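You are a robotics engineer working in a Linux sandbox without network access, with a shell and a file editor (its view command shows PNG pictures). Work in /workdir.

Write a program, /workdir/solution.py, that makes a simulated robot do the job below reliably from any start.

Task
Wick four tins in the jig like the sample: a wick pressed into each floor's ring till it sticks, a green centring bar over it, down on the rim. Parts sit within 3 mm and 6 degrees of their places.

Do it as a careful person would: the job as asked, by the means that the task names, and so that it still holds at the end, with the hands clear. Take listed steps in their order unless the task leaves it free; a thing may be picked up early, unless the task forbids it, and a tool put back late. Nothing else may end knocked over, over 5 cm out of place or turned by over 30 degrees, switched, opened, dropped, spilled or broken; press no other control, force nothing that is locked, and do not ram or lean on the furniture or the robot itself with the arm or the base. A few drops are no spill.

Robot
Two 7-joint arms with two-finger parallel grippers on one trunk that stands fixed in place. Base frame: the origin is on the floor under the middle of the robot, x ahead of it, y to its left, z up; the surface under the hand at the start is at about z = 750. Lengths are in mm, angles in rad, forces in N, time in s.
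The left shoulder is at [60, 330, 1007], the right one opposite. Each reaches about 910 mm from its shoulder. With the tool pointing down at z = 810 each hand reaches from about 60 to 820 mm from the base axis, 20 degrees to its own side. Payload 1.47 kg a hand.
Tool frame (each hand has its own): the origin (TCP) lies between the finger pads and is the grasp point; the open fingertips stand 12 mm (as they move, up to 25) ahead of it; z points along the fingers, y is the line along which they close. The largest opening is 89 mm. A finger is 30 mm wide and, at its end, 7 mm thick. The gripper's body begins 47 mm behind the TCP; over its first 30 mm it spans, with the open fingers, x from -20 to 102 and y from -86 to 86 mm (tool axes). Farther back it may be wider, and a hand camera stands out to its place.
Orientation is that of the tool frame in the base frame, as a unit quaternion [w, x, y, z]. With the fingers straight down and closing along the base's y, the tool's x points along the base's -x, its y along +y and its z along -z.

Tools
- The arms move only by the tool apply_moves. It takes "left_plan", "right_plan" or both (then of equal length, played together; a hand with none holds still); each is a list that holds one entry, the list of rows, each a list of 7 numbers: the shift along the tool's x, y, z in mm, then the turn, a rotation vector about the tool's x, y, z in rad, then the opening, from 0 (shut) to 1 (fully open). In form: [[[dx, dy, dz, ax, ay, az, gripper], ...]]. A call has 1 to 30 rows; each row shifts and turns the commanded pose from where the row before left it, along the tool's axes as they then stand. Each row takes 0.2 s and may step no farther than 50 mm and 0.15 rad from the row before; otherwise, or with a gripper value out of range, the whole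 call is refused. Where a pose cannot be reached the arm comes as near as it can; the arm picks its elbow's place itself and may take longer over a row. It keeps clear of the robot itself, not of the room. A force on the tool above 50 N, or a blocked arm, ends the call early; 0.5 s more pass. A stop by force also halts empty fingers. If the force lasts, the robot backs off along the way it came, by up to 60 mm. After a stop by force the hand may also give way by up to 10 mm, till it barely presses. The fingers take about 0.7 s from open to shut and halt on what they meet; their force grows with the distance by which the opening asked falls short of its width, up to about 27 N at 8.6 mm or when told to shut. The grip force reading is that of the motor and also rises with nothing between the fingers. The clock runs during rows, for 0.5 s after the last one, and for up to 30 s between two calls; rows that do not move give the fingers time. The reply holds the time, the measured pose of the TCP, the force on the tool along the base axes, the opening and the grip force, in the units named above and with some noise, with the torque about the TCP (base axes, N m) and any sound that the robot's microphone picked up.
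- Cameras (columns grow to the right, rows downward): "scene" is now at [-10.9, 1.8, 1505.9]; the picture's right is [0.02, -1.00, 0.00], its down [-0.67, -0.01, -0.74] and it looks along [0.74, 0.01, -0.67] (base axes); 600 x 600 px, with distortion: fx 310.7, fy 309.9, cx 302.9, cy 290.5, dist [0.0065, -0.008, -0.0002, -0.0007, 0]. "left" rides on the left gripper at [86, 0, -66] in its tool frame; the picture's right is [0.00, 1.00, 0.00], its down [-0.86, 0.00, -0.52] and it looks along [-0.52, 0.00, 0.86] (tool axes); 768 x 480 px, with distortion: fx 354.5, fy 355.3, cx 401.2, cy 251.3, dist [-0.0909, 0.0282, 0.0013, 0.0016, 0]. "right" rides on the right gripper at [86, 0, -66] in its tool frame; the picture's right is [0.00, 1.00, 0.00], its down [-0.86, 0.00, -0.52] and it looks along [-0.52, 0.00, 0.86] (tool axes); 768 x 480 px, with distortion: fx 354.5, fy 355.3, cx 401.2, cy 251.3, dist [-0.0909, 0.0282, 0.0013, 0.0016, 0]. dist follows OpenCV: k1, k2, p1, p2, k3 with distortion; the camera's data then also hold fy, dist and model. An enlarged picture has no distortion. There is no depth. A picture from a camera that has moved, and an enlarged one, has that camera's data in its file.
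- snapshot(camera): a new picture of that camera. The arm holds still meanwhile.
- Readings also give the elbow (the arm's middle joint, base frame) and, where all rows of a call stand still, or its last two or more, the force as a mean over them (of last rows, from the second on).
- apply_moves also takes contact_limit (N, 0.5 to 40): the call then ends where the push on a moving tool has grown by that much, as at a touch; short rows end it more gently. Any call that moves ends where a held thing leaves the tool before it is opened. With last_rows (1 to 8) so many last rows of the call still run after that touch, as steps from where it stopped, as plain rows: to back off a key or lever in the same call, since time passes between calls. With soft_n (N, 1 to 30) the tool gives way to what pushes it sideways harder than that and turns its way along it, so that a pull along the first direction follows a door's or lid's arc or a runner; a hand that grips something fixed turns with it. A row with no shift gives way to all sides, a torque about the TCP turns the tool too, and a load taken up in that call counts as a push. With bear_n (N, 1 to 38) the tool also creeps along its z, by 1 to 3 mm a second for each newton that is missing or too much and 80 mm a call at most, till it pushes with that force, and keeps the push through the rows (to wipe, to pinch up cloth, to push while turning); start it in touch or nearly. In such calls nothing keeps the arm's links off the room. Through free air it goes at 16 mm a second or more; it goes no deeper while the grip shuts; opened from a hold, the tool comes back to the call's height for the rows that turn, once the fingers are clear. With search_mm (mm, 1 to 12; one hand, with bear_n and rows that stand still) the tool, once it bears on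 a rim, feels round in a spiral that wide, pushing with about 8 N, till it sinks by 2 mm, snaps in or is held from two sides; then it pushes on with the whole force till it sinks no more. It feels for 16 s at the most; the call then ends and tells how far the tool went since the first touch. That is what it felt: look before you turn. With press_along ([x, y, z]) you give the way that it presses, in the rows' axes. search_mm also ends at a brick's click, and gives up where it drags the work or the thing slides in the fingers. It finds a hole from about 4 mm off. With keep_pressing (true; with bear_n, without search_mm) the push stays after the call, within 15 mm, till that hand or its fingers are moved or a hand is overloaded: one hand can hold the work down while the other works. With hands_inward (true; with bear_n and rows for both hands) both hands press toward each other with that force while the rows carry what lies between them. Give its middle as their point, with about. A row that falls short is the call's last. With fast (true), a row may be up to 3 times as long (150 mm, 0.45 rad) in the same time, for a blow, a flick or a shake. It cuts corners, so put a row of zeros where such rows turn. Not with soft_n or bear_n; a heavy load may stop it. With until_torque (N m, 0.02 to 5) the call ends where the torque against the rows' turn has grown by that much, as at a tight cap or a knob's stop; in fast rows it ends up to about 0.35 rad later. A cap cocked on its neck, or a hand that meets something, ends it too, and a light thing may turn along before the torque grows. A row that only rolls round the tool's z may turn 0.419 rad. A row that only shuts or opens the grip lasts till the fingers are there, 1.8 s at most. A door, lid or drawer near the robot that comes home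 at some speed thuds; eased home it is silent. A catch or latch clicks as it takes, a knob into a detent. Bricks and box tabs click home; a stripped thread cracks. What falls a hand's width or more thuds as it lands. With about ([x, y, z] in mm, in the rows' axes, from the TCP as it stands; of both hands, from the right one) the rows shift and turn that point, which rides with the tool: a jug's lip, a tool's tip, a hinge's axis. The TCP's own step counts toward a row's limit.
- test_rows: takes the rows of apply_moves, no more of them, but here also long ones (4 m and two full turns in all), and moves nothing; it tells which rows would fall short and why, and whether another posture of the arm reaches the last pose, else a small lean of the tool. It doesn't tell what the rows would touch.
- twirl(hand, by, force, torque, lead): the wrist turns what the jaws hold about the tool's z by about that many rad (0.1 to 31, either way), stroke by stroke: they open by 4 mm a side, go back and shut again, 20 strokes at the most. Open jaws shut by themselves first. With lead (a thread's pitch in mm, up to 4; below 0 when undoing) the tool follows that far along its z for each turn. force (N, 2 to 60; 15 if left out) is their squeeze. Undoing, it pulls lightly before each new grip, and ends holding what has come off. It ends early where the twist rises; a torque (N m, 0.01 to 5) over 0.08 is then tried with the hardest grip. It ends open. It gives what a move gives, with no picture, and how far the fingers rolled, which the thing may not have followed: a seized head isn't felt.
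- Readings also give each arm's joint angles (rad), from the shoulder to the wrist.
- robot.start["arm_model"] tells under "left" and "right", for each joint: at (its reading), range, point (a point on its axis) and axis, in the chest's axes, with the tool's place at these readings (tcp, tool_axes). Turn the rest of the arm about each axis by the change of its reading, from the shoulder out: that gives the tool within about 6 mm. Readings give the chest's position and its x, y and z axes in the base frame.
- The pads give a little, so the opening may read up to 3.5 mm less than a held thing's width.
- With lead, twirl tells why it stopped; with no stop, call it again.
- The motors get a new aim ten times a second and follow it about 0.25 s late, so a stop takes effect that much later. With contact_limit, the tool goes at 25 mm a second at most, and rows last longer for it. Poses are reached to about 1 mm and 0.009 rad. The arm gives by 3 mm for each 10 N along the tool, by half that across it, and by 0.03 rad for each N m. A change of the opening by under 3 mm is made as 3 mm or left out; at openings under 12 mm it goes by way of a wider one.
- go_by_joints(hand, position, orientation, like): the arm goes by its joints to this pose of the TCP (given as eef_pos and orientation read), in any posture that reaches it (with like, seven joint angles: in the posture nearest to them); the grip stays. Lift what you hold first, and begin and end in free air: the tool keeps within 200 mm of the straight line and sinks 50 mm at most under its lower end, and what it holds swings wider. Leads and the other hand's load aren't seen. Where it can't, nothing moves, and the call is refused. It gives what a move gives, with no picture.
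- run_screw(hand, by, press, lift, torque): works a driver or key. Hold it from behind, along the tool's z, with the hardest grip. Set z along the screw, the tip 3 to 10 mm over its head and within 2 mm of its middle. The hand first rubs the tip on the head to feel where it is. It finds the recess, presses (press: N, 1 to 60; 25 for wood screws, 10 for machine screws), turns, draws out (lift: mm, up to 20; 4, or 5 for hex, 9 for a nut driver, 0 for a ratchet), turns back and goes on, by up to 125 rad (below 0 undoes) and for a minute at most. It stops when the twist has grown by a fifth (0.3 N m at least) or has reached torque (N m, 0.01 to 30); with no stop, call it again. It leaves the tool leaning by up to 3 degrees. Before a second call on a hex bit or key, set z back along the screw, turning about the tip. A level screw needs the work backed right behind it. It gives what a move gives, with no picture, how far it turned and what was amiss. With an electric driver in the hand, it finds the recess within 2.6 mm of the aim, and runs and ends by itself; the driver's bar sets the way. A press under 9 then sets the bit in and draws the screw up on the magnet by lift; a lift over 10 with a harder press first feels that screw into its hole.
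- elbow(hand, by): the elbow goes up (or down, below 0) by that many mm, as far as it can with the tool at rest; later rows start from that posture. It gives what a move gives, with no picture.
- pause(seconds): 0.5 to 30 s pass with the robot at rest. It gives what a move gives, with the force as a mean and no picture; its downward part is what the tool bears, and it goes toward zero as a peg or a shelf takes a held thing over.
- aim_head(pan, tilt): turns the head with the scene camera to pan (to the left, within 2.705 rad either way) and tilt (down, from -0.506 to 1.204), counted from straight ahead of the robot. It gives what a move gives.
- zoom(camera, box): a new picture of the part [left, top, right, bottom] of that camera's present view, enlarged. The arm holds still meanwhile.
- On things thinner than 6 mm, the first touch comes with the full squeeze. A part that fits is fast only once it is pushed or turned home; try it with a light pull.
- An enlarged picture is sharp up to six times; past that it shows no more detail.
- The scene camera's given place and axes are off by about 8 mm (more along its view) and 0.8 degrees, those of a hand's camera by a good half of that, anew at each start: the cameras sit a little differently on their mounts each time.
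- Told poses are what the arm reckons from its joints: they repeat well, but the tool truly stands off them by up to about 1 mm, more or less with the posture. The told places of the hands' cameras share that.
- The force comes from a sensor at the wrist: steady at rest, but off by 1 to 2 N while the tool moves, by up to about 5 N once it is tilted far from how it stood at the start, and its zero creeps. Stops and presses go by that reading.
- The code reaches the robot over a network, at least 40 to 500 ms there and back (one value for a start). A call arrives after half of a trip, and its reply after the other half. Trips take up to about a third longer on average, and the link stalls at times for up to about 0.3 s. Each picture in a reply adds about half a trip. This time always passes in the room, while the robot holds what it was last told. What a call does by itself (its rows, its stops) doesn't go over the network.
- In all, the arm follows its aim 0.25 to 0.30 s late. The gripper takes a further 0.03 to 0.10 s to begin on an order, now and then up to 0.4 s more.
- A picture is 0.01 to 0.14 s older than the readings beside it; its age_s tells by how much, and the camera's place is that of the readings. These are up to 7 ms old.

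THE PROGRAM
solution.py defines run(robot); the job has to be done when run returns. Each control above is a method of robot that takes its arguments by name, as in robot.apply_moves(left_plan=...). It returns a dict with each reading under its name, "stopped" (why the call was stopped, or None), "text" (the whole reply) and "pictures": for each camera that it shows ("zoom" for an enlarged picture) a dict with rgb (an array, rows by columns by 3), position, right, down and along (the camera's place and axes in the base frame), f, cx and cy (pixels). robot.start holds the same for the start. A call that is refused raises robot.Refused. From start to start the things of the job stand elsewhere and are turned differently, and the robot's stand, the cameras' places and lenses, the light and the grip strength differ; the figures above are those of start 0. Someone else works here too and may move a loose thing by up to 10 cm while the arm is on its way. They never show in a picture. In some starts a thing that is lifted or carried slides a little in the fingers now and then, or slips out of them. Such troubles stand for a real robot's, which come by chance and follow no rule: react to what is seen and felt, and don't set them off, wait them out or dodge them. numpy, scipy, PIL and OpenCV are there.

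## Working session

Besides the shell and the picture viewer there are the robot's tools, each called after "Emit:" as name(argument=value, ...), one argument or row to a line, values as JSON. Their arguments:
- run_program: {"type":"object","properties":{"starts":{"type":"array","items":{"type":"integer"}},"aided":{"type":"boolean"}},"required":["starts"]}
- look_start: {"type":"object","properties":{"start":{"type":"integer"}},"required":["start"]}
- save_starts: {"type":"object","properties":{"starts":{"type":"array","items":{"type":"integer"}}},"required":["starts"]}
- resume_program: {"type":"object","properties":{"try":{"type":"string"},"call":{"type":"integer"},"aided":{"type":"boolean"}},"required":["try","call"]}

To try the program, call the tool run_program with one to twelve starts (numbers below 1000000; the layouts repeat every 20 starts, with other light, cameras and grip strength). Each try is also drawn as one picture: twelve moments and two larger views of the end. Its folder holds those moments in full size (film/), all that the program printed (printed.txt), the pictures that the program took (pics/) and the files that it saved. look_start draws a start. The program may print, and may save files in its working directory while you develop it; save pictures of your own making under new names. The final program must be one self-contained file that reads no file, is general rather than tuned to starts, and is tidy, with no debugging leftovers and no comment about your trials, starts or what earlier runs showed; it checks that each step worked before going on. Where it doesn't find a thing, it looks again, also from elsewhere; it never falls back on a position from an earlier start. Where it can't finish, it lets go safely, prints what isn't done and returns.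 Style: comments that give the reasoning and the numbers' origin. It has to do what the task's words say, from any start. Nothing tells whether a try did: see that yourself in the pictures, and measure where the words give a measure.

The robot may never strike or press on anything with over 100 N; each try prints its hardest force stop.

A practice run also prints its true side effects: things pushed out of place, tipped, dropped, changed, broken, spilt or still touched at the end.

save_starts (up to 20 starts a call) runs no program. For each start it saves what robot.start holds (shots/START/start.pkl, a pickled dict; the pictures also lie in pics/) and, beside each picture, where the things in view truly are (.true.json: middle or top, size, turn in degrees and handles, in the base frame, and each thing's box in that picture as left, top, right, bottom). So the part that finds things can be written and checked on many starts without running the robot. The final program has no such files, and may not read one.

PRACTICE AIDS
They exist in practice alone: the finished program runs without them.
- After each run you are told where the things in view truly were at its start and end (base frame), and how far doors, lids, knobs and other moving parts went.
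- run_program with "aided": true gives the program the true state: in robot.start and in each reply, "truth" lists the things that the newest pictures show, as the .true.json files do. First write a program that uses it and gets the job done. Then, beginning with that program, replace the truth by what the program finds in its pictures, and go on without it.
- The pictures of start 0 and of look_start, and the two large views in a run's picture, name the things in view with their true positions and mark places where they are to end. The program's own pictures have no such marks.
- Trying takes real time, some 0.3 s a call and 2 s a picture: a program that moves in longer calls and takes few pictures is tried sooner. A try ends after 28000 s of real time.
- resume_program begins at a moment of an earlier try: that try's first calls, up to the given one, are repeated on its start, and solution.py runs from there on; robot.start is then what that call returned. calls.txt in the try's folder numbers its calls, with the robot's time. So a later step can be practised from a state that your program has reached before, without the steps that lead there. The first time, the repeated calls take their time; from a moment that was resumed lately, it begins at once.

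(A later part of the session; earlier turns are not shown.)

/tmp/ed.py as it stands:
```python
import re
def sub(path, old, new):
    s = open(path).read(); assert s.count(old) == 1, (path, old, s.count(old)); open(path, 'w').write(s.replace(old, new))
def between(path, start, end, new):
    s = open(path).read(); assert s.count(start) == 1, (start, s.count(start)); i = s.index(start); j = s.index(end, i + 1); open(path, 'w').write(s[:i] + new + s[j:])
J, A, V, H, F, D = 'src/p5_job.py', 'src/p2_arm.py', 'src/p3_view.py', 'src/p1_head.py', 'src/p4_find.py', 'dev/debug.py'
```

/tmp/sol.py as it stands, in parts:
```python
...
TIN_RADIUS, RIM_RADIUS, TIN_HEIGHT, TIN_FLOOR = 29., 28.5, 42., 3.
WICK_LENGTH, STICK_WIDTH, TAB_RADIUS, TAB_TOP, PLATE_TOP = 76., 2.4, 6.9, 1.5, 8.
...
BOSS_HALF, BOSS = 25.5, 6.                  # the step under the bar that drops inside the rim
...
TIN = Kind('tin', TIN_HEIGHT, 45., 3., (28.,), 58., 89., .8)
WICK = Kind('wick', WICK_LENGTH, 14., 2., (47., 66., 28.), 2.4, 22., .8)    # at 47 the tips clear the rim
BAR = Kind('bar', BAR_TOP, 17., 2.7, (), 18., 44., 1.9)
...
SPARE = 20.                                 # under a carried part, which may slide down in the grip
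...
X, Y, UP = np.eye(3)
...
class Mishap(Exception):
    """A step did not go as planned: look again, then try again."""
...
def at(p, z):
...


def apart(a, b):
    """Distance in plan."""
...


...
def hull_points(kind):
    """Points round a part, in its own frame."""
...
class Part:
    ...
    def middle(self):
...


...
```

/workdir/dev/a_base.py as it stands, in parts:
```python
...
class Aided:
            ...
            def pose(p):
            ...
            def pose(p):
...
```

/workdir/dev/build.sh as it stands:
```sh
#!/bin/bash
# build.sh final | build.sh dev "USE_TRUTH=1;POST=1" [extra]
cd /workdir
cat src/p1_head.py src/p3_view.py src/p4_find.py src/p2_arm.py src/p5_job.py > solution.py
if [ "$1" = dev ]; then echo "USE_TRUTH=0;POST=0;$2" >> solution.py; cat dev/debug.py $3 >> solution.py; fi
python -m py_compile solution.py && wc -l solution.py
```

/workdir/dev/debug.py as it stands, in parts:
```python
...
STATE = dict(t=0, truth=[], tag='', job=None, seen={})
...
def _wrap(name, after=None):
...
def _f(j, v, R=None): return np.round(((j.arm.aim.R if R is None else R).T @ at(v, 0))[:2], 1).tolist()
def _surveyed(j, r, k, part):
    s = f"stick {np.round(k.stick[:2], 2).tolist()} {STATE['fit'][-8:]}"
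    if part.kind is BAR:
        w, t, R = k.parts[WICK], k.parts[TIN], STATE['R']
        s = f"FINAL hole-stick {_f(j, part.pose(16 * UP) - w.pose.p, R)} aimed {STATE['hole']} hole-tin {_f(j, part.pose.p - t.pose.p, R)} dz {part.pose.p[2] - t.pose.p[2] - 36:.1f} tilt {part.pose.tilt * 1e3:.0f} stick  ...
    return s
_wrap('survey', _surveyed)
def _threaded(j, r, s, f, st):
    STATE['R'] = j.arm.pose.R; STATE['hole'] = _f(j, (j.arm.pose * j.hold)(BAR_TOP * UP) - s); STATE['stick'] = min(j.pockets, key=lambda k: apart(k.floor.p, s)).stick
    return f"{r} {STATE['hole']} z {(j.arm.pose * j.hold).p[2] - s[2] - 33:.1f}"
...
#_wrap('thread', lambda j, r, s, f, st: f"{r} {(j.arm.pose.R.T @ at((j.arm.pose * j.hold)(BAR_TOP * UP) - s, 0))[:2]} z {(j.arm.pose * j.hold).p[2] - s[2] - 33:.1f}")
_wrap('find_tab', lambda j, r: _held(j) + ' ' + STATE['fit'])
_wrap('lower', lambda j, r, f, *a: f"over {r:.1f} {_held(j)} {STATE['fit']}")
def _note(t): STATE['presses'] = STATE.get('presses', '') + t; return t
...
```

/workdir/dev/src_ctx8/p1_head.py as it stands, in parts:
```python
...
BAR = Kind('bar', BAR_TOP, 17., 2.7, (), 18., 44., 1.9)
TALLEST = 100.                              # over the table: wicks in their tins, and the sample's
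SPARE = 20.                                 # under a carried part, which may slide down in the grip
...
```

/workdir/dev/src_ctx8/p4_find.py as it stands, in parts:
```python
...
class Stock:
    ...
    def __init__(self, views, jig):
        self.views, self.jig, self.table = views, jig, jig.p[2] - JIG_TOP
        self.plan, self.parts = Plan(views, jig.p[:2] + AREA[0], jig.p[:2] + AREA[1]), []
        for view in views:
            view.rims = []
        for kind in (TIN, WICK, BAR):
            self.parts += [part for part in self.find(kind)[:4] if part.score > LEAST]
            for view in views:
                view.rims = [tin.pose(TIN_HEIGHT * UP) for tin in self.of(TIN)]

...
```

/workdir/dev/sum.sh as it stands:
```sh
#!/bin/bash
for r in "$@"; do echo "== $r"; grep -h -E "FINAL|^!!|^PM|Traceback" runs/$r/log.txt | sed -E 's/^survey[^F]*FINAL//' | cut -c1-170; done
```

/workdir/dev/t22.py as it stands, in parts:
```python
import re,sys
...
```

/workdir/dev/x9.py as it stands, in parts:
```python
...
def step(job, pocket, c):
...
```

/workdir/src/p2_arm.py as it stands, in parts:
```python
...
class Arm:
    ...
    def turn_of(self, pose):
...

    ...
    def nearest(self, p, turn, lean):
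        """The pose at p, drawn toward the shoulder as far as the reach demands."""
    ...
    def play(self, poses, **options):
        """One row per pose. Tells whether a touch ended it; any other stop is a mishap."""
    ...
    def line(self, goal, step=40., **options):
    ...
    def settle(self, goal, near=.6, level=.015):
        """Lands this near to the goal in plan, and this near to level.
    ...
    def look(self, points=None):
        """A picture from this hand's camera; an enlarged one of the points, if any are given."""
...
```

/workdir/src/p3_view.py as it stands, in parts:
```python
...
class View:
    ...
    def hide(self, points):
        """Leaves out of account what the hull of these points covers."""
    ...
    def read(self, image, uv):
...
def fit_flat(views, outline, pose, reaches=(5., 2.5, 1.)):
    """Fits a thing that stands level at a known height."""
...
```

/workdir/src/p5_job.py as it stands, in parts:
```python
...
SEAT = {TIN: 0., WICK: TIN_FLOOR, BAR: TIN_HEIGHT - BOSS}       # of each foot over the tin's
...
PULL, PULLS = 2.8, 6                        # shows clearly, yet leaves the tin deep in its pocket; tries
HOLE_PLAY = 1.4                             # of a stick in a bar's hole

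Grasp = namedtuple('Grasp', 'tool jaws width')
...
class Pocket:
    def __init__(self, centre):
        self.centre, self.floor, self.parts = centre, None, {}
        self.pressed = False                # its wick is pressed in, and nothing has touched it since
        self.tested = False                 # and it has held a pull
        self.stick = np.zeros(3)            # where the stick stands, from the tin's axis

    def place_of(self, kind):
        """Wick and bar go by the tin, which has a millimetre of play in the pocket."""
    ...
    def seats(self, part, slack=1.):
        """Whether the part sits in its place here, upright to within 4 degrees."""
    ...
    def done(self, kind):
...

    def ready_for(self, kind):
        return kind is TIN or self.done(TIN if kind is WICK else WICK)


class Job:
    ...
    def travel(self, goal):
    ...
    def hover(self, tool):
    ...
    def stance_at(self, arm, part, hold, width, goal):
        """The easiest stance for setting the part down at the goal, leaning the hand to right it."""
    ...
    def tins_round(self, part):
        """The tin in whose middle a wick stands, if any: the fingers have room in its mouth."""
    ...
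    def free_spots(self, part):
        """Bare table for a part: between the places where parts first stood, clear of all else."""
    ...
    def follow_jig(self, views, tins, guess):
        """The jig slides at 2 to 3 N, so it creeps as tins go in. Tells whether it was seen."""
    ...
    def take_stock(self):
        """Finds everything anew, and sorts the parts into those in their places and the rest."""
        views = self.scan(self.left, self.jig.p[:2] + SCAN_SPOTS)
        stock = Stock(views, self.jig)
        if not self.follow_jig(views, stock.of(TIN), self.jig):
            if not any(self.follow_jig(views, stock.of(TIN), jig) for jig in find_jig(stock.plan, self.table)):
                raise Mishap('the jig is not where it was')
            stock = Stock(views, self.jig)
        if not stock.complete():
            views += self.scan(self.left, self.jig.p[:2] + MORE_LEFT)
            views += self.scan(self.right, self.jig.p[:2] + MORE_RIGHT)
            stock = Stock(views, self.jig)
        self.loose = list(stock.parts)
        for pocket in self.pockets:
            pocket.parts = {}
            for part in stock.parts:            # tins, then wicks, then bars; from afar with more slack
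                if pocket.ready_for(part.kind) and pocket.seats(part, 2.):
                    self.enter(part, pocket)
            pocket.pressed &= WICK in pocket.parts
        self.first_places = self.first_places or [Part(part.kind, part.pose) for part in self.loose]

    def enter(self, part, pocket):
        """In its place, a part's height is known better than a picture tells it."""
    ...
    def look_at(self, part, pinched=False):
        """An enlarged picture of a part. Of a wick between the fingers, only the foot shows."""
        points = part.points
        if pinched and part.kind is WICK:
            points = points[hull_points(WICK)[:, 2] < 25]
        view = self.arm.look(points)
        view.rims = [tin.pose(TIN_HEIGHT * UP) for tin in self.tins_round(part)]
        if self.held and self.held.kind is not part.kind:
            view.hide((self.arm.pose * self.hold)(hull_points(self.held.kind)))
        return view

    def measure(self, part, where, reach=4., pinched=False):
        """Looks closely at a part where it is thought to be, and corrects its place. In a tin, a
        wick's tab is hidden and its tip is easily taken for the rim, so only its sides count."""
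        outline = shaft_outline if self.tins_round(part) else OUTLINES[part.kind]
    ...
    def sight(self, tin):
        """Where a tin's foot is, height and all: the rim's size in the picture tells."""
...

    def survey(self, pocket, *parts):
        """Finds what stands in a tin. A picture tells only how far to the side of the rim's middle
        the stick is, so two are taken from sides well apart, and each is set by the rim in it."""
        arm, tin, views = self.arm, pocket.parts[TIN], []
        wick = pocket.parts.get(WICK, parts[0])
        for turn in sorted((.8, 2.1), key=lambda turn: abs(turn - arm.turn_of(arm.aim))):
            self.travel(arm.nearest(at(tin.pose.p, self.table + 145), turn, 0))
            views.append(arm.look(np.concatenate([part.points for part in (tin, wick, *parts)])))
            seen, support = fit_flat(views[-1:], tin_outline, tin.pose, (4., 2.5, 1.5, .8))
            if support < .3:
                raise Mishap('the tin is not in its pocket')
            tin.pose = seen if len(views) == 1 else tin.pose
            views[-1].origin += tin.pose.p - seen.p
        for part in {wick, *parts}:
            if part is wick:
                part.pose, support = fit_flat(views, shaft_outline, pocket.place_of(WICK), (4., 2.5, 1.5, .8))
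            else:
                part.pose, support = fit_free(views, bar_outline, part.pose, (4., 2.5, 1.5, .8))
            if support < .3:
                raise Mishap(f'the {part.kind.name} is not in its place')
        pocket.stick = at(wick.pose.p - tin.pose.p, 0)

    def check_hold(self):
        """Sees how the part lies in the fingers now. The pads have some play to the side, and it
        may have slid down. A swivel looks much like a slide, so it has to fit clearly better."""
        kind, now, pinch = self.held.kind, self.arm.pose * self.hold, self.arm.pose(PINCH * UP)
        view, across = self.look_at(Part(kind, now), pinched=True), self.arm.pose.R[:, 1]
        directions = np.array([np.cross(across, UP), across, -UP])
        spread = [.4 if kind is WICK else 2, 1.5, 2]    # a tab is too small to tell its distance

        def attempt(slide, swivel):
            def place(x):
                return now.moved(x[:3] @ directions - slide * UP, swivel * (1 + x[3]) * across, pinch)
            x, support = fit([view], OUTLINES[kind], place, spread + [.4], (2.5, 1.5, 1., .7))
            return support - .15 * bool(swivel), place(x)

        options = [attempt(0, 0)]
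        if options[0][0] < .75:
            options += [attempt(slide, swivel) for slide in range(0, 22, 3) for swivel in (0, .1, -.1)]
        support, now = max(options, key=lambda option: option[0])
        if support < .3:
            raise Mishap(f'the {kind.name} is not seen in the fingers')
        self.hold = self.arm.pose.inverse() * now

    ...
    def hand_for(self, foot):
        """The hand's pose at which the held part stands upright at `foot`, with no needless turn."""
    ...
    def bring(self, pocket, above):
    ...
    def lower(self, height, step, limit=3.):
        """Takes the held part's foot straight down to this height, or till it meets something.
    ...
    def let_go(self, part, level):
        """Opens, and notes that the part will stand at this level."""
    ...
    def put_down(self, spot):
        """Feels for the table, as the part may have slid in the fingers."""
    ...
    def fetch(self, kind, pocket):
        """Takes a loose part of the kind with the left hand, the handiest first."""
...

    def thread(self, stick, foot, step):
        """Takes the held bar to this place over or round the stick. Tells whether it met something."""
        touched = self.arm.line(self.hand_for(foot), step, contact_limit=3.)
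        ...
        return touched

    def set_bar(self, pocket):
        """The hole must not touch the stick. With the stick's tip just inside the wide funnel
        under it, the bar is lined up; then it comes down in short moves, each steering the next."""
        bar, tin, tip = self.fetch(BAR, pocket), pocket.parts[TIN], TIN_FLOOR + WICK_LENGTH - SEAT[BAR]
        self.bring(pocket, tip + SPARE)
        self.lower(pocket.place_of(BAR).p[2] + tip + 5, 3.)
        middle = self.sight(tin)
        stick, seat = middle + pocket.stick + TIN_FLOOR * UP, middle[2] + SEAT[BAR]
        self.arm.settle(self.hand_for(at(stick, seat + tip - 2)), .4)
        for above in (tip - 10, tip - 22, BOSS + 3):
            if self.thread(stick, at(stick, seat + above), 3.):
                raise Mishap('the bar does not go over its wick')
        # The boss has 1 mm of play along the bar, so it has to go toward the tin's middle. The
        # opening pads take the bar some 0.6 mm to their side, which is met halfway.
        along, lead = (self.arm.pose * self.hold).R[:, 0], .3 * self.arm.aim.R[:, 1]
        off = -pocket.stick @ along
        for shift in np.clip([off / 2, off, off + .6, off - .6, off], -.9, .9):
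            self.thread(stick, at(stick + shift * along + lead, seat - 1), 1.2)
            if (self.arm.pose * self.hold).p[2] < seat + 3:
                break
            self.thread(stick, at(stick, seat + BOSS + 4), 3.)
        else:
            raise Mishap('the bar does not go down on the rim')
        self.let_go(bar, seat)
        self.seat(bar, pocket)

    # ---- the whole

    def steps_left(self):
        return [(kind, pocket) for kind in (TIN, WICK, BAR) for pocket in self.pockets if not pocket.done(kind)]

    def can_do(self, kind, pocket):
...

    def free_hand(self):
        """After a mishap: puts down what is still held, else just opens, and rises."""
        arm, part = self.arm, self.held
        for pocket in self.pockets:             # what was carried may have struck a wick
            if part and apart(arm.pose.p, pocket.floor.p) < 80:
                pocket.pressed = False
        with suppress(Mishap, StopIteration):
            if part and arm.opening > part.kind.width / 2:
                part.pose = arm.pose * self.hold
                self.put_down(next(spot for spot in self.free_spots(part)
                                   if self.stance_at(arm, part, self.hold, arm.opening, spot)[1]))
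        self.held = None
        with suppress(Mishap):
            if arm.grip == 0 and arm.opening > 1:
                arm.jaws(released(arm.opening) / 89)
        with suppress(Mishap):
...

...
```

```bash
cd /workdir; dev/sum.sh 057_start10 057_start4 057_start13 057_start6; python dev/t22.py 057_start10 057_start4 057_start13 057_start6; n=$(grep -n "^set_bar" runs/057_start13/log.txt | sed -n 3p | cut -d: -f1);  m=$(grep -n "^set_bar" runs/057_start13/log.txt | sed -n 4p | cut -d: -f1); sed -n "$((n+12)),$((m))p" runs/057_start13/log.txt | sed -E 's/ J=\[[^]]*\]//' | cut -c1-190
```

```text
== 057_start10
 hole-stick [-0.8, 0.7] aimed [-0.3, -0.2] hole-tin [-0.2, 0.5] dz -0.6 tilt 19 stick [0.9, -0.2] was [0.9, -0.1] lean -0.0
 hole-stick [0.2, 0.1] aimed [0.8, 0.0] hole-tin [0.6, -0.6] dz -0.2 tilt 6 stick [0.5, -0.6] was [0.2, -0.8] lean -0.0
 hole-stick [0.2, -0.4] aimed [0.3, -0.8] hole-tin [0.2, -1.6] dz -0.3 tilt 25 stick [0.3, -0.9] was [0.3, -0.9] lean 0.1
 hole-stick [-0.5, -0.2] aimed [0.2, -0.5] hole-tin [0.2, -0.4] dz -0.7 tilt 27 stick [0.8, 0.2] was [0.7, 0.1] lean -0.0
== 057_start4
 hole-stick [-0.5, 0.3] aimed [-0.7, 0.1] hole-tin [-0.4, -0.6] dz -0.7 tilt 19 stick [0.4, -0.9] was [0.6, -0.7] lean -0.0
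 hole-stick [0.1, 0.1] aimed [0.2, -0.1] hole-tin [0.2, -0.2] dz -0.7 tilt 25 stick [0.3, 0.1] was [0.3, 0.2] lean 0.0
 hole-stick [-0.7, 0.0] aimed [-0.3, -0.1] hole-tin [-0.0, -0.4] dz -0.4 tilt 27 stick [0.9, -0.1] was [0.9, -0.1] lean 0.0
 hole-stick [-0.1, 0.3] aimed [-0.3, 0.1] hole-tin [0.0, -0.9] dz -0.8 tilt 37 stick [0.3, -0.6] was [0.4, -0.6] lean 0.0
== 057_start13
 hole-stick [0.0, -0.3] aimed [-0.3, -0.6] hole-tin [0.2, -0.9] dz -0.2 tilt 3 stick [0.2, -0.6] was [0.2, -0.8] lean -0.0
 hole-stick [0.0, 0.2] aimed [0.4, -0.0] hole-tin [0.2, -0.6] dz -0.2 tilt 6 stick [0.2, -0.9] was [-0.1, -1.1] lean 0.0
 hole-stick [-0.8, -0.2] aimed [-0.1, -0.1] hole-tin [0.2, 0.5] dz 0.0 tilt 55 stick [1.1, -0.1] was [0.6, -0.3] lean 0.0
 hole-stick [0.5, -0.0] aimed [0.6, -0.3] hole-tin [-0.1, 0.5] dz -0.4 tilt 15 stick [-0.5, 0.3] was [-0.4, -0.0] lean 0.0
== 057_start6
 hole-stick [-0.0, -0.2] aimed [0.1, -0.2] hole-tin [-0.1, -1.4] dz -0.5 tilt 27 stick [0.1, -0.8] was [0.3, -0.7] lean 0.0
 hole-stick [0.3, 0.1] aimed [0.1, -0.9] hole-tin [-0.4, -1.1] dz -0.6 tilt 30 stick [-0.6, -0.7] was [-0.4, -0.6] lean -0.0
 hole-stick [-0.2, -0.0] aimed [0.1, -0.3] hole-tin [-0.1, -0.7] dz -0.5 tilt 30 stick [0.4, -0.3] was [0.4, -0.2] lean -0.0
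 hole-stick [0.2, 0.6] aimed [0.4, 0.2] hole-tin [-0.1, 0.9] dz -0.3 tilt 16 stick [-0.0, 0.2] was [-0.0, 0.1] lean 0.0
057_start10 282:0.6>3.0+ 325:1.0>3.4/2+ 374:1.0>4.0+ 419:1.1>3.5+
057_start4 290:-0.3>2.7+ 339:-0.3>2.6/2- 353:-0.4>2.7/2+ 393:-0.2>2.3+ 434:-0.2>2.1+
057_start13 278:-0.3>2.4/2+ 314:0.0>1.6- 324:0.1>2.6+ 358:-0.1>2.6+ 398:0.0>2.6+
057_start6 250:-0.4>2.3- 259:-0.4>1.8+ 292:-0.5>2.8+ 331:-0.4>2.2+ 371:-0.1>2.8+
    #438 PIC check_hold
check_hold (0.5s): [bar [417.1  -6.8 861.1] tilt 0.1 err [ 0.1 -0.8 -0.9] truetilt 0] x=[-0.    0.1   0.09  0.01] sup=0.03
    #439 l t=524.9 n=6 at=[417.4, -6.9, 879.4] F=[-0.2, 0.2, -0.3] op=17.9 tl=[0, 6] M=[-0.03, -0.03, 0.0] {'contact_limit': 3.0} 
lower (0.0s): over 0.7 [bar [417.5  -6.6 845.8] tilt 0.1 err [ 0.5 -0.6 -0.2] truetilt 0] x=[-0.    0.1   0.09  0.01] sup=0.03
    #440 PIC sight tin
sight tin (0.0s): x=[-0.59  0.64 -0.83] sup=0.97
    #441 l t=526.0 n=2 at=[415.7, -6.3, 871.4] F=[-0.1, 0.2, -0.3] op=17.9 tl=[0, 6] M=[-0.03, -0.02, 0.0]  
    #442 l t=527.0 n=2 at=[416.7, -6.5, 871.3] F=[0.0, 0.6, -0.4] op=17.9 tl=[0, 6] M=[-0.08, -0.01, 0.0]  
    #443 l t=528.1 n=2 at=[416.6, -6.2, 871.3] F=[0.0, 0.3, -0.5] op=17.9 tl=[0, 6] M=[-0.05, 0.0, 0.0]  
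    #444 l t=529.3 n=3 at=[416.1, -6.1, 863.1] F=[-0.2, 0.4, -0.1] op=17.9 tl=[0, 6] M=[-0.06, -0.04, 0.0] {'contact_limit': 3.0} 
thread (0.0s): False [-0.2, 0.1] z 33.2
    #445 l t=530.9 n=5 at=[416.7, -5.7, 850.9] F=[0.0, 0.2, -0.3] op=17.9 tl=[0, 6] M=[-0.03, 0.0, 0.0] {'contact_limit': 3.0} 
thread (0.0s): False [-0.6, -0.5] z 21.0
    #446 l t=532.3 n=4 at=[416.7, -6.4, 838.8] F=[-0.1, 0.3, -0.3] op=17.9 tl=[0, 6] M=[-0.04, -0.02, -0.01] {'contact_limit': 3.0} 
thread (0.0s): False [0.1, -0.5] z 8.9
    #447 l t=533.8 n=9 at=[416.8, -5.9, 836.7] F=[-0.1, 0.4, 0.1] op=17.9 tl=[0, 6] M=[-0.04, -0.04, 0.0] {'contact_limit': 3.0} stopped in row 5 (left hand): the force on the tool changed b
thread (0.0s): True [-0.4, -0.6] z 6.8
    #448 l t=534.8 n=2 at=[416.8, -6.0, 840.0] F=[-0.2, 0.6, -0.3] op=17.9 tl=[0, 6] M=[-0.09, -0.03, 0.0] {'contact_limit': 3.0} 
thread (0.0s): False [-0.3, -0.6] z 10.1
    #449 l t=536.4 n=10 at=[416.3, -6.5, 836.9] F=[0.1, 0.0, 0.3] op=17.9 tl=[0, 6] M=[0.0, 0.02, 0.0] {'contact_limit': 3.0} stopped in row 5 (left hand): the force on the tool changed by a
thread (0.0s): True [0.2, -0.1] z 7.0
    #450 l t=537.4 n=2 at=[416.2, -6.2, 839.8] F=[-0.4, 0.4, -0.2] op=17.9 tl=[0, 6] M=[-0.06, -0.07, 0.0] {'contact_limit': 3.0} 
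thread (0.0s): False [-0.1, 0.0] z 9.9
    #451 l t=538.9 n=10 at=[415.8, -6.8, 836.6] F=[0.0, 0.3, -0.3] op=17.9 tl=[0, 6] M=[-0.05, 0.0, 0.0] {'contact_limit': 3.0} stopped in row 5 (left hand): the force on the tool changed by
thread (0.0s): True [0.5, 0.5] z 6.7
    #452 l t=540.0 n=2 at=[415.9, -6.4, 839.8] F=[-0.1, 0.6, -0.5] op=17.9 tl=[0, 6] M=[-0.08, -0.01, 0.0] {'contact_limit': 3.0} 
thread (0.0s): False [0.1, 0.3] z 9.9
    #453 l t=542.6 n=10 at=[416.6, -6.9, 831.0] F=[-0.2, 0.5, 0.6] op=17.9 tl=[0, 6] M=[-0.1, -0.03, 0.0] {'contact_limit': 3.0} stopped in row 10 (left hand): the force on the tool changed 
thread (0.0s): True [0.6, -0.3] z 1.1
    #454 l t=543.6 n=1 at=[416.2, -6.7, 830.8] F=[0.0, 0.3, 0.0] op=25.6 tl=[0, 6] M=[-0.05, 0.0, 0.0]  
    #455 l t=544.9 n=3 at=[415.9, -6.8, 881.4] F=[-0.3, 0.1, 0.1] op=25.6 tl=[1, 4] M=[-0.02, -0.04, 0.0]  
    #457 l t=546.0 n=2 at=[417.2, -6.7, 894.1] F=[-0.2, 0.1, 0.1] op=25.6 tl=[1, 6] M=[-0.02, -0.03, 0.0]  
    #458 PIC survey bar
    #460 l t=548.8 n=10 at=[416.7, -7.0, 894.2] F=[0.1, 0.3, -0.1] op=25.6 tl=[-2, 2] M=[-0.03, 0.01, 0.0]  
    #461 PIC survey bar
survey bar (0.1s): FINAL hole-stick [0.5, -0.0] aimed [0.6, -0.3] hole-tin [-0.1, 0.5] dz -0.4 tilt 15 stick [-0.5, 0.3] was [-0.4, -0.0] lean 0.0
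set_bar (0.9s): 
```

```bash
cd /workdir; cp -r src dev/src_ctx9; cat > /tmp/e.py <<'E'
exec(open('/tmp/ed.py').read())
sub(J, '''        self.pressed = False                # its wick is pressed in, and nothing has touched it since
''', '''        self.pressed = False                # its wick is pressed in, and nothing has come near it since
''')
sub(J, '''    def ready_for(self, kind):
        return kind is TIN or self.done(TIN if kind is WICK else WICK)
''', '''    def ready_for(self, kind):
        return all(map(self.done, ORDER[:ORDER.index(kind)]))
''')
sub(H, "TALLEST = 100. ", "ORDER = TIN, WICK, BAR\nTALLEST = 100. ")
sub(F, "for kind in (TIN, WICK, BAR):", "for kind in ORDER:")
sub(J, '''                if pocket.ready_for(part.kind) and pocket.seats(part, 2.):''', '''                if len(pocket.parts) == ORDER.index(part.kind) and pocket.seats(part, 2.):''')
sub(J, '''        if self.held and self.held.kind is not part.kind:
            view.hide((self.arm.pose * self.hold)(hull_points(self.held.kind)))
        return view
''', '''        if self.held and self.held.kind is not part.kind:
            view.hide((self.arm.pose * self.hold)(hull_points(self.held.kind)))
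        for pocket in self.pockets:
            if BAR in pocket.parts and (part.kind is TIN or pinched and part.kind is WICK):
                view.hide(pocket.parts[BAR].points)
        return view
''')
between(J, '    def thread(self, stick, foot, step):', '    # ---- the whole', '''    def set_bar(self, pocket):
        """The hole leaves the stick 1.5 mm of play. With the stick's tip just inside the wide funnel
        under it, the bar is lined up; then it comes down in short moves, each steering the next."""
        bar, tin, tip = self.fetch(BAR, pocket), pocket.parts[TIN], TIN_FLOOR + WICK_LENGTH - SEAT[BAR]
        self.bring(pocket, tip + SPARE)
        self.lower(pocket.place_of(BAR).p[2] + tip + 5, 3.)
        seat = self.sight(tin) + pocket.stick + SEAT[BAR] * UP
        pocket.pressed = False              # a brush of the hole is too light to be felt

        def thread(offset, step):
            return self.arm.line(self.hand_for(seat + offset), step, contact_limit=3.)

        self.arm.settle(self.hand_for(seat + (tip - 2) * UP), .4)
        if any(thread(above * UP, 3.) for above in (tip - 10, tip - 22, BOSS + 3)):
            raise Mishap('the bar does not go over its wick')
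        # The boss has 1 mm of play along the bar, so it has to go toward the tin's middle.
        along = (self.arm.pose * self.hold).R[:, 0]
        off = -pocket.stick @ along
        for shift in off / 2, off, off + .7, off - .7, off + 1.3, off - 1.3:
            thread(shift * along - UP, 1.2)
            if (self.arm.pose * self.hold).p[2] < seat[2] + 3:
                break
            thread((BOSS + 4) * UP, 3.)
        else:
            raise Mishap('the bar does not go down on the rim')
        self.let_go(bar, seat[2])
        self.seat(bar, pocket)

''')
sub(J, "HOLE_PLAY = 1.4                             # of a stick in a bar's hole\n", "")
sub(J, '''        return [(kind, pocket) for kind in (TIN, WICK, BAR) for pocket in self.pockets if not pocket.done(kind)]
''', '''        """Tins, wicks, bars, and last another try at each wick that a bar has gone over."""
        steps = [(kind, pocket) for kind in ORDER for pocket in self.pockets if not pocket.done(kind)]
        return sorted(steps, key=lambda step: BAR in step[1].parts)
''')
between(J, '    def free_hand(self):', '        self.held = None\n        with suppress', '''    def free_hand(self):
        """After a mishap: puts down what is still held, else just opens, and rises. A wick that is
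        down in its tin stays there, since the tin may hang on it."""
        arm, part = self.arm, self.held
        for pocket in self.pockets if part else []:
            if apart(arm.pose.p, pocket.floor.p) < 80:          # what was carried may have struck a wick
                pocket.pressed = False
            if part is not None and part.kind is WICK and np.linalg.norm((arm.pose * self.hold).p - pocket.floor.p) < 12:
                part = None
        with suppress(Mishap, StopIteration):
            if part and arm.opening > part.kind.width / 2:
                part.pose = arm.pose * self.hold
                self.put_down(next(spot for spot in self.free_spots(part)
                                   if self.stance_at(arm, part, self.hold, arm.opening, spot)[1]))
''')
# dev layer
between(D, "def _surveyed(", "_wrap('find_tab'", '''def _surveyed(j, r, k, part):
    s = f"stick {np.round(k.stick[:2], 2).tolist()} {STATE['fit'][-8:]}"
    if part.kind is BAR:
        w, t, R = k.parts[WICK], k.parts[TIN], part.pose.R
        s = f"FINAL hole-stick {_f(j, part.pose(16 * UP) - w.pose.p, R)} hole-tin {_f(j, part.pose.p - t.pose.p, R)} dz {part.pose.p[2] - t.pose.p[2] - 36:.1f} tilt {part.pose.tilt * 1e3:.0f} stick {_f(j, k.stick, R)}"
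    return s
_wrap('survey', _surveyed)
_wrap('close_on', lambda j, r, p, w: _note(f" |{min(range(4), key=lambda k: apart(j.pockets[k].floor.p, p.pose.p)) + 1}") if p.kind is WICK and any(BAR in k.parts for k in j.pockets) else '')
''')
E
python /tmp/e.py; sed -n '/def seat(self/,/def put_down/p' src/p5_job.py
```

```text
    def seat(self, part, pocket):
        """Rises, and sees that the part has stayed in its place."""
        self.arm.line(self.hover(self.arm.aim), 20.)
        if part.kind is TIN:
            self.measure(part, 'in its place')
            tins = [other.parts[TIN] for other in self.pockets if TIN in other.parts]
            self.follow_jig([self.arm.look()], tins + [part], self.jig)
        else:
            self.survey(pocket, part)
        if not pocket.seats(part):
            raise Mishap(f'the {part.kind.name} is off its place')
        self.enter(part, pocket)

    def put_down(self, spot):
```

```bash
cd /workdir; cat > /tmp/e.py <<'E'
exec(open('/tmp/ed.py').read())
between(J, '    def survey(self, pocket, *parts):', '    def check_hold(', '''    def survey(self, pocket, parts):
        """Finds what stands in a tin. A picture tells only how far to the side of the rim's middle
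        the stick is, so two are taken from sides well apart, and each is set by the rim in it."""
        arm, tin, views = self.arm, parts[TIN], []
        for turn in sorted((.8, 2.1), key=lambda turn: abs(turn - arm.turn_of(arm.aim))):
            self.travel(arm.nearest(at(tin.pose.p, self.table + 145), turn, 0))
            views.append(arm.look(np.concatenate([part.points for part in parts.values()])))
            seen, support = fit_flat(views[-1:], tin_outline, tin.pose, (4., 2.5, 1.5, .8))
            if support < .3:
                raise Mishap('the tin is not in its pocket')
            tin.pose = seen if len(views) == 1 else tin.pose
            views[-1].origin += tin.pose.p - seen.p
        parts[WICK].pose = pocket.place_of(WICK)
        for kind, fitter, outline in (WICK, fit_flat, shaft_outline), (BAR, fit_free, bar_outline):
            if kind in parts:
                parts[kind].pose, support = fitter(views, outline, parts[kind].pose, (4., 2.5, 1.5, .8))
                if support < .3:
                    raise Mishap(f'the {kind.name} is not in its place')
        pocket.stick = at(parts[WICK].pose.p - tin.pose.p, 0)

''')
between(J, '    def seat(self, part, pocket):', '    def put_down(', '''    def seat(self, part, pocket):
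        """Rises, and sees that the part and all else in the pocket have stayed in their places."""
        self.arm.line(self.hover(self.arm.aim), 20.)
        parts = {**pocket.parts, part.kind: part}
        if part.kind is TIN:
            self.measure(part, 'in its place')
            tins = [other.parts[TIN] for other in self.pockets if TIN in other.parts]
            self.follow_jig([self.arm.look()], tins + [part], self.jig)
        else:
            self.survey(pocket, parts)
        for part in parts.values():
            if not pocket.seats(part):
                raise Mishap(f'the {part.kind.name} is off its place')
            self.enter(part, pocket)

''')
sub(J, "if part is not None and part.kind is WICK and", "if part and part.kind is WICK and")
between(D, "def _surveyed(", "_wrap('survey'", '''def _surveyed(j, r, k, parts):
    s = f"stick {np.round(k.stick[:2], 2).tolist()} {STATE['fit'][-8:]}"
    if BAR in parts:
        w, t, part = parts[WICK], parts[TIN], parts[BAR]; R = part.pose.R
        s = f"FINAL {j.pockets.index(k) + 1} hole-stick {_f(j, part.pose(16 * UP) - w.pose.p, R)} hole-tin {_f(j, part.pose.p - t.pose.p, R)} tin {_f(j, t.pose.p - k.floor.p, R)} dz {part.pose.p[2] - t.pose.p[2] - 36:.1f} tilt {part.pose.tilt * 1e3:.0f} stick {_f(j, k.stick, R)}"
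    return s
''')
sub(D, "_wrap('close_on', lambda j, r, p, w: _note(f\" |{min(range(4), key=lambda k: apart(j.pockets[k].floor.p, p.pose.p)) + 1}\") if p.kind is WICK and any(BAR in k.parts for k in j.pockets) else '')", "_wrap('approach', lambda j, r, p, g: _note(f\" |{min(range(4), key=lambda k: apart(j.pockets[k].floor.p, p.pose.p)) + 1}\") if j.tins_round(p) else '')")
E
python /tmp/e.py; dev/build.sh dev "POST=1"
```

```text
1662 solution.py
```

Emit:
run_program(
  starts=[13,3],
  aided=true,
)

```text
start 13: the program ran to its end; ended at 889 s after 758 calls; force stops 0; side effects: none; picture: runs/058_start13/film.png
truly, at the start (base frame, mm): wicking jig middle [465.0, 40.0, 761.0], turned -90.0 degrees; candle tin middle [381.0, 339.0, 771.0], turned 8.0 degrees; tabbed wick middle [491.0, -129.0, 796.0], turned -93.0 degrees; centring bar middle [316.0, -242.0, 758.0], turned 95.0 degrees; candle tin middle [462.0, 289.0, 771.0], turned -88.0 degrees; tabbed wick middle [489.0, -167.0, 796.0], turned -93.0 degrees; centring bar middle [375.0, -145.0, 758.0], turned 15.0 degrees; candle tin middle [366.0, 220.0, 771.0], turned -79.0 degrees; tabbed wick middle [486.0, -205.0, 796.0], turned -93.0 degrees; centring bar middle [319.0, -6.0, 758.0], turned 35.0 degrees; candle tin middle [314.0, 105.0, 771.0], turned 91.0 degrees; tabbed wick middle [484.0, -242.0, 796.0], turned -93.0 degrees; centring bar middle [387.0, -244.0, 758.0], turned 178.0 degrees; sample board middle [648.0, 49.0, 793.0], turned -93.0 degrees; spray button middle [775.0, 106.0, 854.0], slid to -0.0 (shut 0.0, open 4.0); wick plate middle [484.0, -185.0, 754.0], turned -93.0 degrees
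truly, at the end (base frame, mm): wicking jig middle [465.0, 40.0, 761.0], turned -90.0 degrees; candle tin middle [418.0, -7.0, 783.0], turned -41.0 degrees; tabbed wick middle [514.0, 88.0, 803.0], turned -152.0 degrees; centring bar middle [418.0, -7.0, 806.0], turned 90.0 degrees; candle tin middle [513.0, -7.0, 783.0], turned -111.0 degrees; tabbed wick middle [419.0, 88.0, 803.0], turned -138.0 degrees; centring bar middle [419.0, 87.0, 806.0], turned 89.0 degrees; candle tin middle [418.0, 87.0, 783.0], turned -95.0 degrees; tabbed wick middle [514.0, -7.0, 803.0], turned -154.0 degrees; centring bar middle [513.0, 88.0, 806.0], turned 94.0 degrees; candle tin middle [513.0, 88.0, 783.0], turned 110.0 degrees; tabbed wick middle [418.0, -7.0, 803.0], turned -80.0 degrees; centring bar middle [514.0, -7.0, 806.0], turned -89.0 degrees; wick plate middle [485.0, -186.0, 754.0], turned -94.0 degrees; sample board middle [648.0, 49.0, 793.0], turned -93.0 degrees; candle jar middle [739.0, -151.0, 798.0], turned -20.0 degrees
truly, parts that move: spray button slides from 0 (shut) to 4 (open) mm: -0 at the start, -0 to -0 on the way, -0 at the end
All four tins are wicked.
presses  cp 1+ 2- 2+ 3+ 4- 4+ |1+ |2- 2+ |3- 3+ |4+ t 741.1 cpu 78
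bonds  S(0.0,0.0) S(0.0,0.0) S(0.0,0.3) S(0.0,0.0)

start 3: the program ran to its end; ended at 986 s after 844 calls; force stops 0; side effects: none; picture: runs/058_start3/film.png
truly, at the start (base frame, mm): wicking jig middle [547.0, 176.0, 761.0], turned -171.0 degrees; candle tin middle [445.0, 450.0, 771.0], turned 117.0 degrees; tabbed wick middle [641.0, -16.0, 796.0], turned -101.0 degrees; centring bar middle [491.0, -153.0, 758.0], turned 164.0 degrees; candle tin middle [542.0, 371.0, 771.0], turned 81.0 degrees; tabbed wick middle [634.0, -54.0, 796.0], turned -101.0 degrees; centring bar middle [498.0, 8.0, 758.0], turned -31.0 degrees; candle tin middle [642.0, 371.0, 771.0], turned -83.0 degrees; tabbed wick middle [626.0, -91.0, 796.0], turned -101.0 degrees; centring bar middle [531.0, -80.0, 758.0], turned 127.0 degrees; candle tin middle [472.0, 561.0, 771.0], turned -47.0 degrees; tabbed wick middle [619.0, -128.0, 796.0], turned -101.0 degrees; centring bar middle [448.0, -79.0, 758.0], turned -85.0 degrees; wick plate middle [627.0, -72.0, 754.0], turned -101.0 degrees
truly, at the end (base frame, mm): wicking jig middle [547.0, 176.0, 761.0], turned -171.0 degrees; candle tin middle [491.0, 215.0, 783.0], turned 83.0 degrees; tabbed wick middle [585.0, 232.0, 803.0], turned -120.0 degrees; centring bar middle [507.0, 121.0, 806.0], turned -80.0 degrees; candle tin middle [585.0, 231.0, 783.0], turned 74.0 degrees; tabbed wick middle [492.0, 215.0, 803.0], turned -140.0 degrees; centring bar middle [586.0, 231.0, 806.0], turned -78.0 degrees; candle tin middle [601.0, 137.0, 783.0], turned -38.0 degrees; tabbed wick middle [600.0, 137.0, 803.0], turned -143.0 degrees; centring bar middle [600.0, 137.0, 806.0], turned 100.0 degrees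; candle tin middle [507.0, 121.0, 783.0], turned -109.0 degrees; tabbed wick middle [507.0, 121.0, 803.0], turned -88.0 degrees; centring bar middle [492.0, 215.0, 806.0], turned -80.0 degrees; wick plate middle [626.0, -71.0, 754.0], turned -101.0 degrees; sample board middle [777.0, 237.0, 793.0], turned -86.0 degrees; metal sheet middle [829.0, -88.0, 751.0], turned -93.0 degrees
truly, parts that move: spray button slides from 0 (shut) to 4 (open) mm: -0 at the start, -0 to -0 on the way, -0 at the end
Looking again, since the tin is not between the fingers.
All four tins are wicked.
presses  1+ 2- 2+ 3+ 4+ |1- 1- 1- 1- 1+ |2- 2+ |3+ |4- 4+ t 809.0 cpu 99
bonds  S(0.0,0.0) S(0.0,0.0) S(-0.7,0.0) S(0.0,0.0)
```

```bash
cd /workdir; dev/sum.sh 058_start13 058_start3; n=$(grep -n "^take_stock" runs/058_start3/log.txt | sed -n 3p | cut -d: -f1); sed -n "$((n)),\$p" runs/058_start3/log.txt | sed -E 's/ J=\[[^]]*\]//; s/ M=\[[^]]*\]//; s/ \([0-9.]*s\)//' | grep -v PIC | cut -c1-150 | sed -n 6,75p
```

```text
== 058_start13
 1 hole-stick [0.3, 0.3] hole-tin [-0.2, -0.3] tin [0.9, 1.2] dz -0.3 tilt 14 stick [-0.6, -0.8]
 2 hole-stick [0.2, 0.1] hole-tin [-0.3, -0.5] tin [0.8, 0.6] dz -0.3 tilt 3 stick [-0.5, -0.6]
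 3 hole-stick [-0.3, -0.0] hole-tin [-0.3, 0.0] tin [1.4, 0.8] dz 0.0 tilt 52 stick [-0.1, -0.8]
 4 hole-stick [-0.4, 0.1] hole-tin [-0.1, 0.2] tin [1.2, 0.5] dz -0.3 tilt 18 stick [0.3, -0.2]
 1 hole-stick [0.4, 0.3] hole-tin [-0.1, -0.5] tin [1.5, 0.5] dz -0.6 tilt 7 stick [-0.6, -0.8]
 2 hole-stick [-0.3, 0.2] hole-tin [-0.2, -0.6] tin [1.1, 0.3] dz -0.3 tilt 2 stick [0.1, -0.9]
 3 hole-stick [-0.3, -0.1] hole-tin [-0.3, -0.2] tin [1.9, 1.1] dz -0.3 tilt 41 stick [-0.0, -0.7]
 4 hole-stick [-0.3, 0.1] hole-tin [0.0, 0.1] tin [1.0, 1.6] dz -0.5 tilt 19 stick [0.2, -0.2]
== 058_start3
!! measure tin between the fingers: the tin is not between the fingers x=[-0.06 -0.04  0.  ] sup=0.01
!! approach tin: the tin is not between the fingers x=[-0.06 -0.04  0.  ] sup=0.01
!! set_tin: the tin is not between the fingers x=[-0.06 -0.04  0.  ] sup=0.01
 1 hole-stick [-0.0, 0.7] hole-tin [0.2, 0.1] tin [-0.0, -0.3] dz -0.5 tilt 28 stick [0.0, -0.2]
 2 hole-stick [0.4, 0.4] hole-tin [-0.2, -0.4] tin [0.7, 1.1] dz -0.6 tilt 17 stick [-0.8, -1.0]
 3 hole-stick [0.3, -0.2] hole-tin [0.1, 0.1] tin [0.6, 0.8] dz -0.5 tilt 21 stick [-0.6, 0.2]
 4 hole-stick [0.1, 0.4] hole-tin [0.1, 0.3] tin [-0.6, -0.5] dz -0.4 tilt 17 stick [0.2, -0.2]
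 1 hole-stick [-0.2, -0.8] hole-tin [0.1, -2.3] tin [-0.4, -0.6] dz -0.7 tilt 55 stick [0.1, -0.6]
 2 hole-stick [-0.2, 0.6] hole-tin [-0.2, -1.1] tin [-0.3, -0.6] dz -0.5 tilt 52 stick [-0.1, -0.9]
 3 hole-stick [0.2, -0.3] hole-tin [-0.1, -0.0] tin [-0.1, -0.4] dz -0.5 tilt 16 stick [-0.5, 0.3]
 4 hole-stick [0.0, -0.0] hole-tin [-0.3, -0.2] tin [0.2, -0.5] dz -0.3 tilt 10 stick [-0.5, -0.2]
         [tin [505.4 122.5 760.8] tilt 0.0 err [-1.6  1.5 -1.2] truetilt 0] 0.71 [wick [504.9 122.3 763.8] tilt 0.0 err [-2.1  1.3 -1.2] truetilt 0] 0
choose_grasp wick: left [584.9 232.  847.8] turn 0.88 lean 0.00 jaws 22.0 goal [584.3 231.9 763.8]
    #522 l t=628.0 n=28 at=[584.1, 232.8, 897.9] F=[0.5, -0.4, 0.2] op=22.0 tl=[0, 0]  
measure wick where it was: [wick [585.1 231.8 763.8] tilt 0.0 err [-0.9  0.8 -1.2] truetilt 0] x=[ 0.12 -0.15  0.  ] sup=0.90
    #524 l t=628.9 n=1 at=[583.4, 232.6, 883.3] F=[0.6, -0.4, 0.2] op=22.0 tl=[0, 0]  
    #525 l t=630.9 n=2 at=[584.0, 232.6, 847.6] F=[0.5, -0.2, 0.2] op=22.0 tl=[-1, 2] {'contact_limit': 5} 
approach wick:  |1
    #526 l t=631.9 n=1 at=[584.1, 232.4, 848.0] F=[0.3, -0.2, 0.3] op=2.4 tl=[-1, 2]  
measure tin in its pocket: [tin [584.9 232.2 760.8] tilt 0.0 err [-1.1  1.2 -1.2] truetilt 0] x=[0.56 0.32 0.  ] sup=0.79
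off_centre tin: [-0.6, 1.0] sup=1.00
sight tin: x=[ 0.41  0.18 -0.86] sup=1.00
    #529 l t=633.0 n=1 at=[583.6, 231.5, 851.1] F=[0.5, -0.2, 0.2] op=2.4 tl=[0, 0]  
sight tin: x=[ 0.43  0.14 -0.73] sup=1.00
lifts_tin tin: -
    #531 l t=633.9 n=1 at=[583.8, 231.7, 854.3] F=[0.6, -0.2, 0.1] op=2.4 tl=[0, 0]  
find_tab: [wick [583.6 232.1 770.1] tilt 0.0 err [-0.4  1.1 -1.9] truetilt 0] x=[-0.47  0.22  0.  ] sup=0.69
    #533 l t=634.8 n=1 at=[583.7, 231.5, 853.0] F=[0.6, -0.3, 0.2] op=2.4 tl=[0, 0] {'contact_limit': 3.0} 
lower: over 0.5 [wick [583.5 231.9 768.8] tilt 0.0 err [-0.5  0.9 -2.2] truetilt 0] x=[-0.47  0.22  0.  ] sup=0.69
measure tin in its pocket: [tin [584.9 232.3 760.8] tilt 0.0 err [-1.1  1.3 -1.2] truetilt 0] x=[0.01 0.11 0.  ] sup=0.87
    #535 l t=636.0 n=2 at=[584.7, 232.5, 849.8] F=[0.5, -0.3, 0.1] op=2.4 tl=[-1, 2]  
    #536 l t=637.0 n=2 at=[585.1, 231.6, 849.8] F=[0.3, -0.2, 0.0] op=2.4 tl=[-1, 2]  
    #537 l t=639.2 n=8 at=[585.2, 232.1, 847.5] F=[0.4, -0.9, 2.6] op=2.4 tl=[-2, -1] {'bear_n': 2.1} 
press F [0.4, -0.9, 2.6] idle 0.1 over [-0.   0.2  0.5] [wick [584.8 232.4 763.3] tilt 0.2 err [-1.1  0.5 -1.7] truetilt 0]
    #538 l t=640.2 n=1 at=[585.1, 231.8, 846.2] F=[0.6, -0.4, 0.0] op=16.1 tl=[-2, -1]  
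    #539 l t=641.2 n=1 at=[585.1, 231.8, 846.2] F=[0.6, -0.3, 0.1] op=2.4 tl=[0, 0]  
measure tin in its pocket: [tin [584.8 232.4 760.8] tilt 0.0 err [-1.2  1.4 -1.2] truetilt 0] x=[-0.09  0.05  0.  ] sup=0.79
off_centre tin: [-0.6, 1.0] sup=1.00
sight tin: x=[ 0.4   0.18 -0.78] sup=0.95
    #542 l t=642.3 n=1 at=[585.5, 230.7, 848.6] F=[0.5, -0.3, 0.1] op=2.4 tl=[0, 0]  
sight tin: x=[ 0.3   0.1  -1.11] sup=1.00
lifts_tin tin: -
    #544 l t=643.2 n=1 at=[585.8, 230.9, 852.8] F=[0.4, -0.2, 0.1] op=2.4 tl=[0, 0]  
find_tab: [wick [584.7 231.1 770.4] tilt 0.0 err [-1.3  0.1 -0.6] truetilt 0] x=[-1.29  0.09  0.  ] sup=0.56
    #546 l t=644.1 n=1 at=[585.5, 230.9, 850.3] F=[0.6, -0.1, 0.2] op=2.4 tl=[-2, -1] {'contact_limit': 3.0} 
lower: over -0.4 [wick [584.2 231.1 767.9] tilt 0.1 err [-1.7  0.1 -1.1] truetilt 0] x=[-1.29  0.09  0.  ] sup=0.56
measure tin in its pocket: [tin [584.7 232.1 760.8] tilt 0.0 err [-1.3  1.1 -1.2] truetilt 0] x=[-0.13 -0.24  0.  ] sup=0.81
    #548 l t=645.3 n=2 at=[585.9, 231.9, 848.3] F=[0.3, -0.2, 0.1] op=2.4 tl=[-2, -1]  
    #549 l t=647.5 n=8 at=[586.2, 232.0, 846.2] F=[-0.2, -0.2, 2.8] op=2.4 tl=[-2, -1] {'bear_n': 2.1} 
press F [-0.2, -0.2, 2.8] idle 0.1 over [-0.2 -0.1 -0. ] [wick [584.9 232.2 763.8] tilt 0.1 err [-1.   0.2 -1.2] truetilt 0]
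    #550 l t=648.5 n=1 at=[585.5, 232.1, 845.6] F=[0.5, -0.1, 0.1] op=16.1 tl=[-2, -1]  
    #551 l t=649.5 n=1 at=[585.5, 232.1, 845.5] F=[0.7, -0.4, 0.2] op=2.4 tl=[-2, -1]  
measure tin in its pocket: [tin [584.9 232.1 760.8] tilt 0.0 err [-0.1  1.1 -1.2] truetilt 0] x=[ 0.21 -0.03  0.  ] sup=0.77
off_centre tin: [-0.5, 1.0] sup=1.00
sight tin: x=[ 0.33  0.31 -0.72] sup=1.00
    #554 l t=650.6 n=1 at=[586.0, 231.1, 848.7] F=[0.3, -0.1, 0.1] op=2.4 tl=[-2, -1]  
sight tin: x=[ 0.02  0.35 -1.05] sup=1.00
lifts_tin tin: -
    #556 l t=651.6 n=1 at=[585.7, 231.2, 852.7] F=[0.4, -0.2, -0.1] op=2.4 tl=[-2, -1]  
find_tab: [wick [584.8 231.6 771. ] tilt 0.0 err [-1.1  0.6 -1. ] truetilt 0] x=[-0.51  0.66 -0.  ] sup=0.53
    #558 l t=652.6 n=1 at=[585.6, 231.2, 850.5] F=[0.3, -0.4, 0.2] op=2.4 tl=[-2, -1] {'contact_limit': 3.0} 
lower: over 0.5 [wick [584.7 231.6 768.8] tilt 0.0 err [-1.2  0.6 -1.2] truetilt 0] x=[-0.51  0.66 -0.  ] sup=0.53
measure tin in its pocket: [tin [584.5 232.1 760.8] tilt 0.0 err [-0.5  1.1 -1.2] truetilt 0] x=[-0.33  0.01  0.  ] sup=0.79
    #560 l t=653.7 n=2 at=[585.2, 232.2, 847.4] F=[0.3, 0.0, 0.2] op=2.4 tl=[-2, -1]  
    #561 l t=654.7 n=2 at=[585.1, 232.1, 847.4] F=[0.4, -0.4, 0.1] op=2.4 tl=[-2, -1]  
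    #562 l t=655.7 n=2 at=[585.2, 231.2, 847.4] F=[0.6, -0.2, 0.2] op=2.4 tl=[-2, -1]  
    #563 l t=656.8 n=2 at=[585.0, 231.2, 847.6] F=[0.7, -0.3, 0.1] op=2.4 tl=[-2, -1]  
    #564 l t=657.8 n=2 at=[585.4, 231.4, 847.5] F=[0.4, -0.4, 0.2] op=2.4 tl=[-2, -1]  
    #565 l t=660.0 n=8 at=[585.8, 231.4, 845.5] F=[0.2, -0.1, 2.8] op=2.4 tl=[-2, -1] {'bear_n': 1.9} 
press F [0.2, -0.1, 2.8] idle -0.1 over [-0.1 -0.5 -0. ] [wick [584.9 231.8 763.8] tilt 0.0 err [-1.   0.8 -1.2] truetilt 0]
    #566 l t=661.0 n=1 at=[585.1, 231.4, 844.6] F=[0.3, -0.2, 0.0] op=16.1 tl=[-4, -1]  
    #567 l t=662.0 n=1 at=[585.2, 231.3, 844.5] F=[0.7, -0.2, 0.1] op=2.4 tl=[-3, -3]  
measure tin in its pocket: [tin [584.8 231.9 760.8] tilt 0.0 err [-0.2  0.9 -1.2] truetilt 0] x=[ 0.23 -0.17  0.  ] sup=0.79
off_centre tin: [-0.5, 1.0] sup=1.00
sight tin: x=[ 0.32  0.35 -0.74] sup=1.00
    #570 l t=663.1 n=1 at=[585.5, 230.2, 847.9] F=[0.5, -0.2, -0.1] op=2.4 tl=[-2, -1]  
sight tin: x=[ 0.31  0.25 -0.76] sup=0.98
lifts_tin tin: -
    #572 l t=664.1 n=1 at=[585.5, 230.4, 851.1] F=[0.3, -0.2, 0.1] op=2.4 tl=[-2, -1]  
find_tab: [wick [585.1 231.  770.4] tilt 0.2 err [-0.9 -0.  -0.6] truetilt 0] x=[-0.58  0.36 -0.  ] sup=0.47
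    #574 l t=665.0 n=1 at=[585.6, 230.4, 849.0] F=[0.1, 0.0, 0.1] op=2.4 tl=[-4, -1] {'contact_limit': 3.0} 
```

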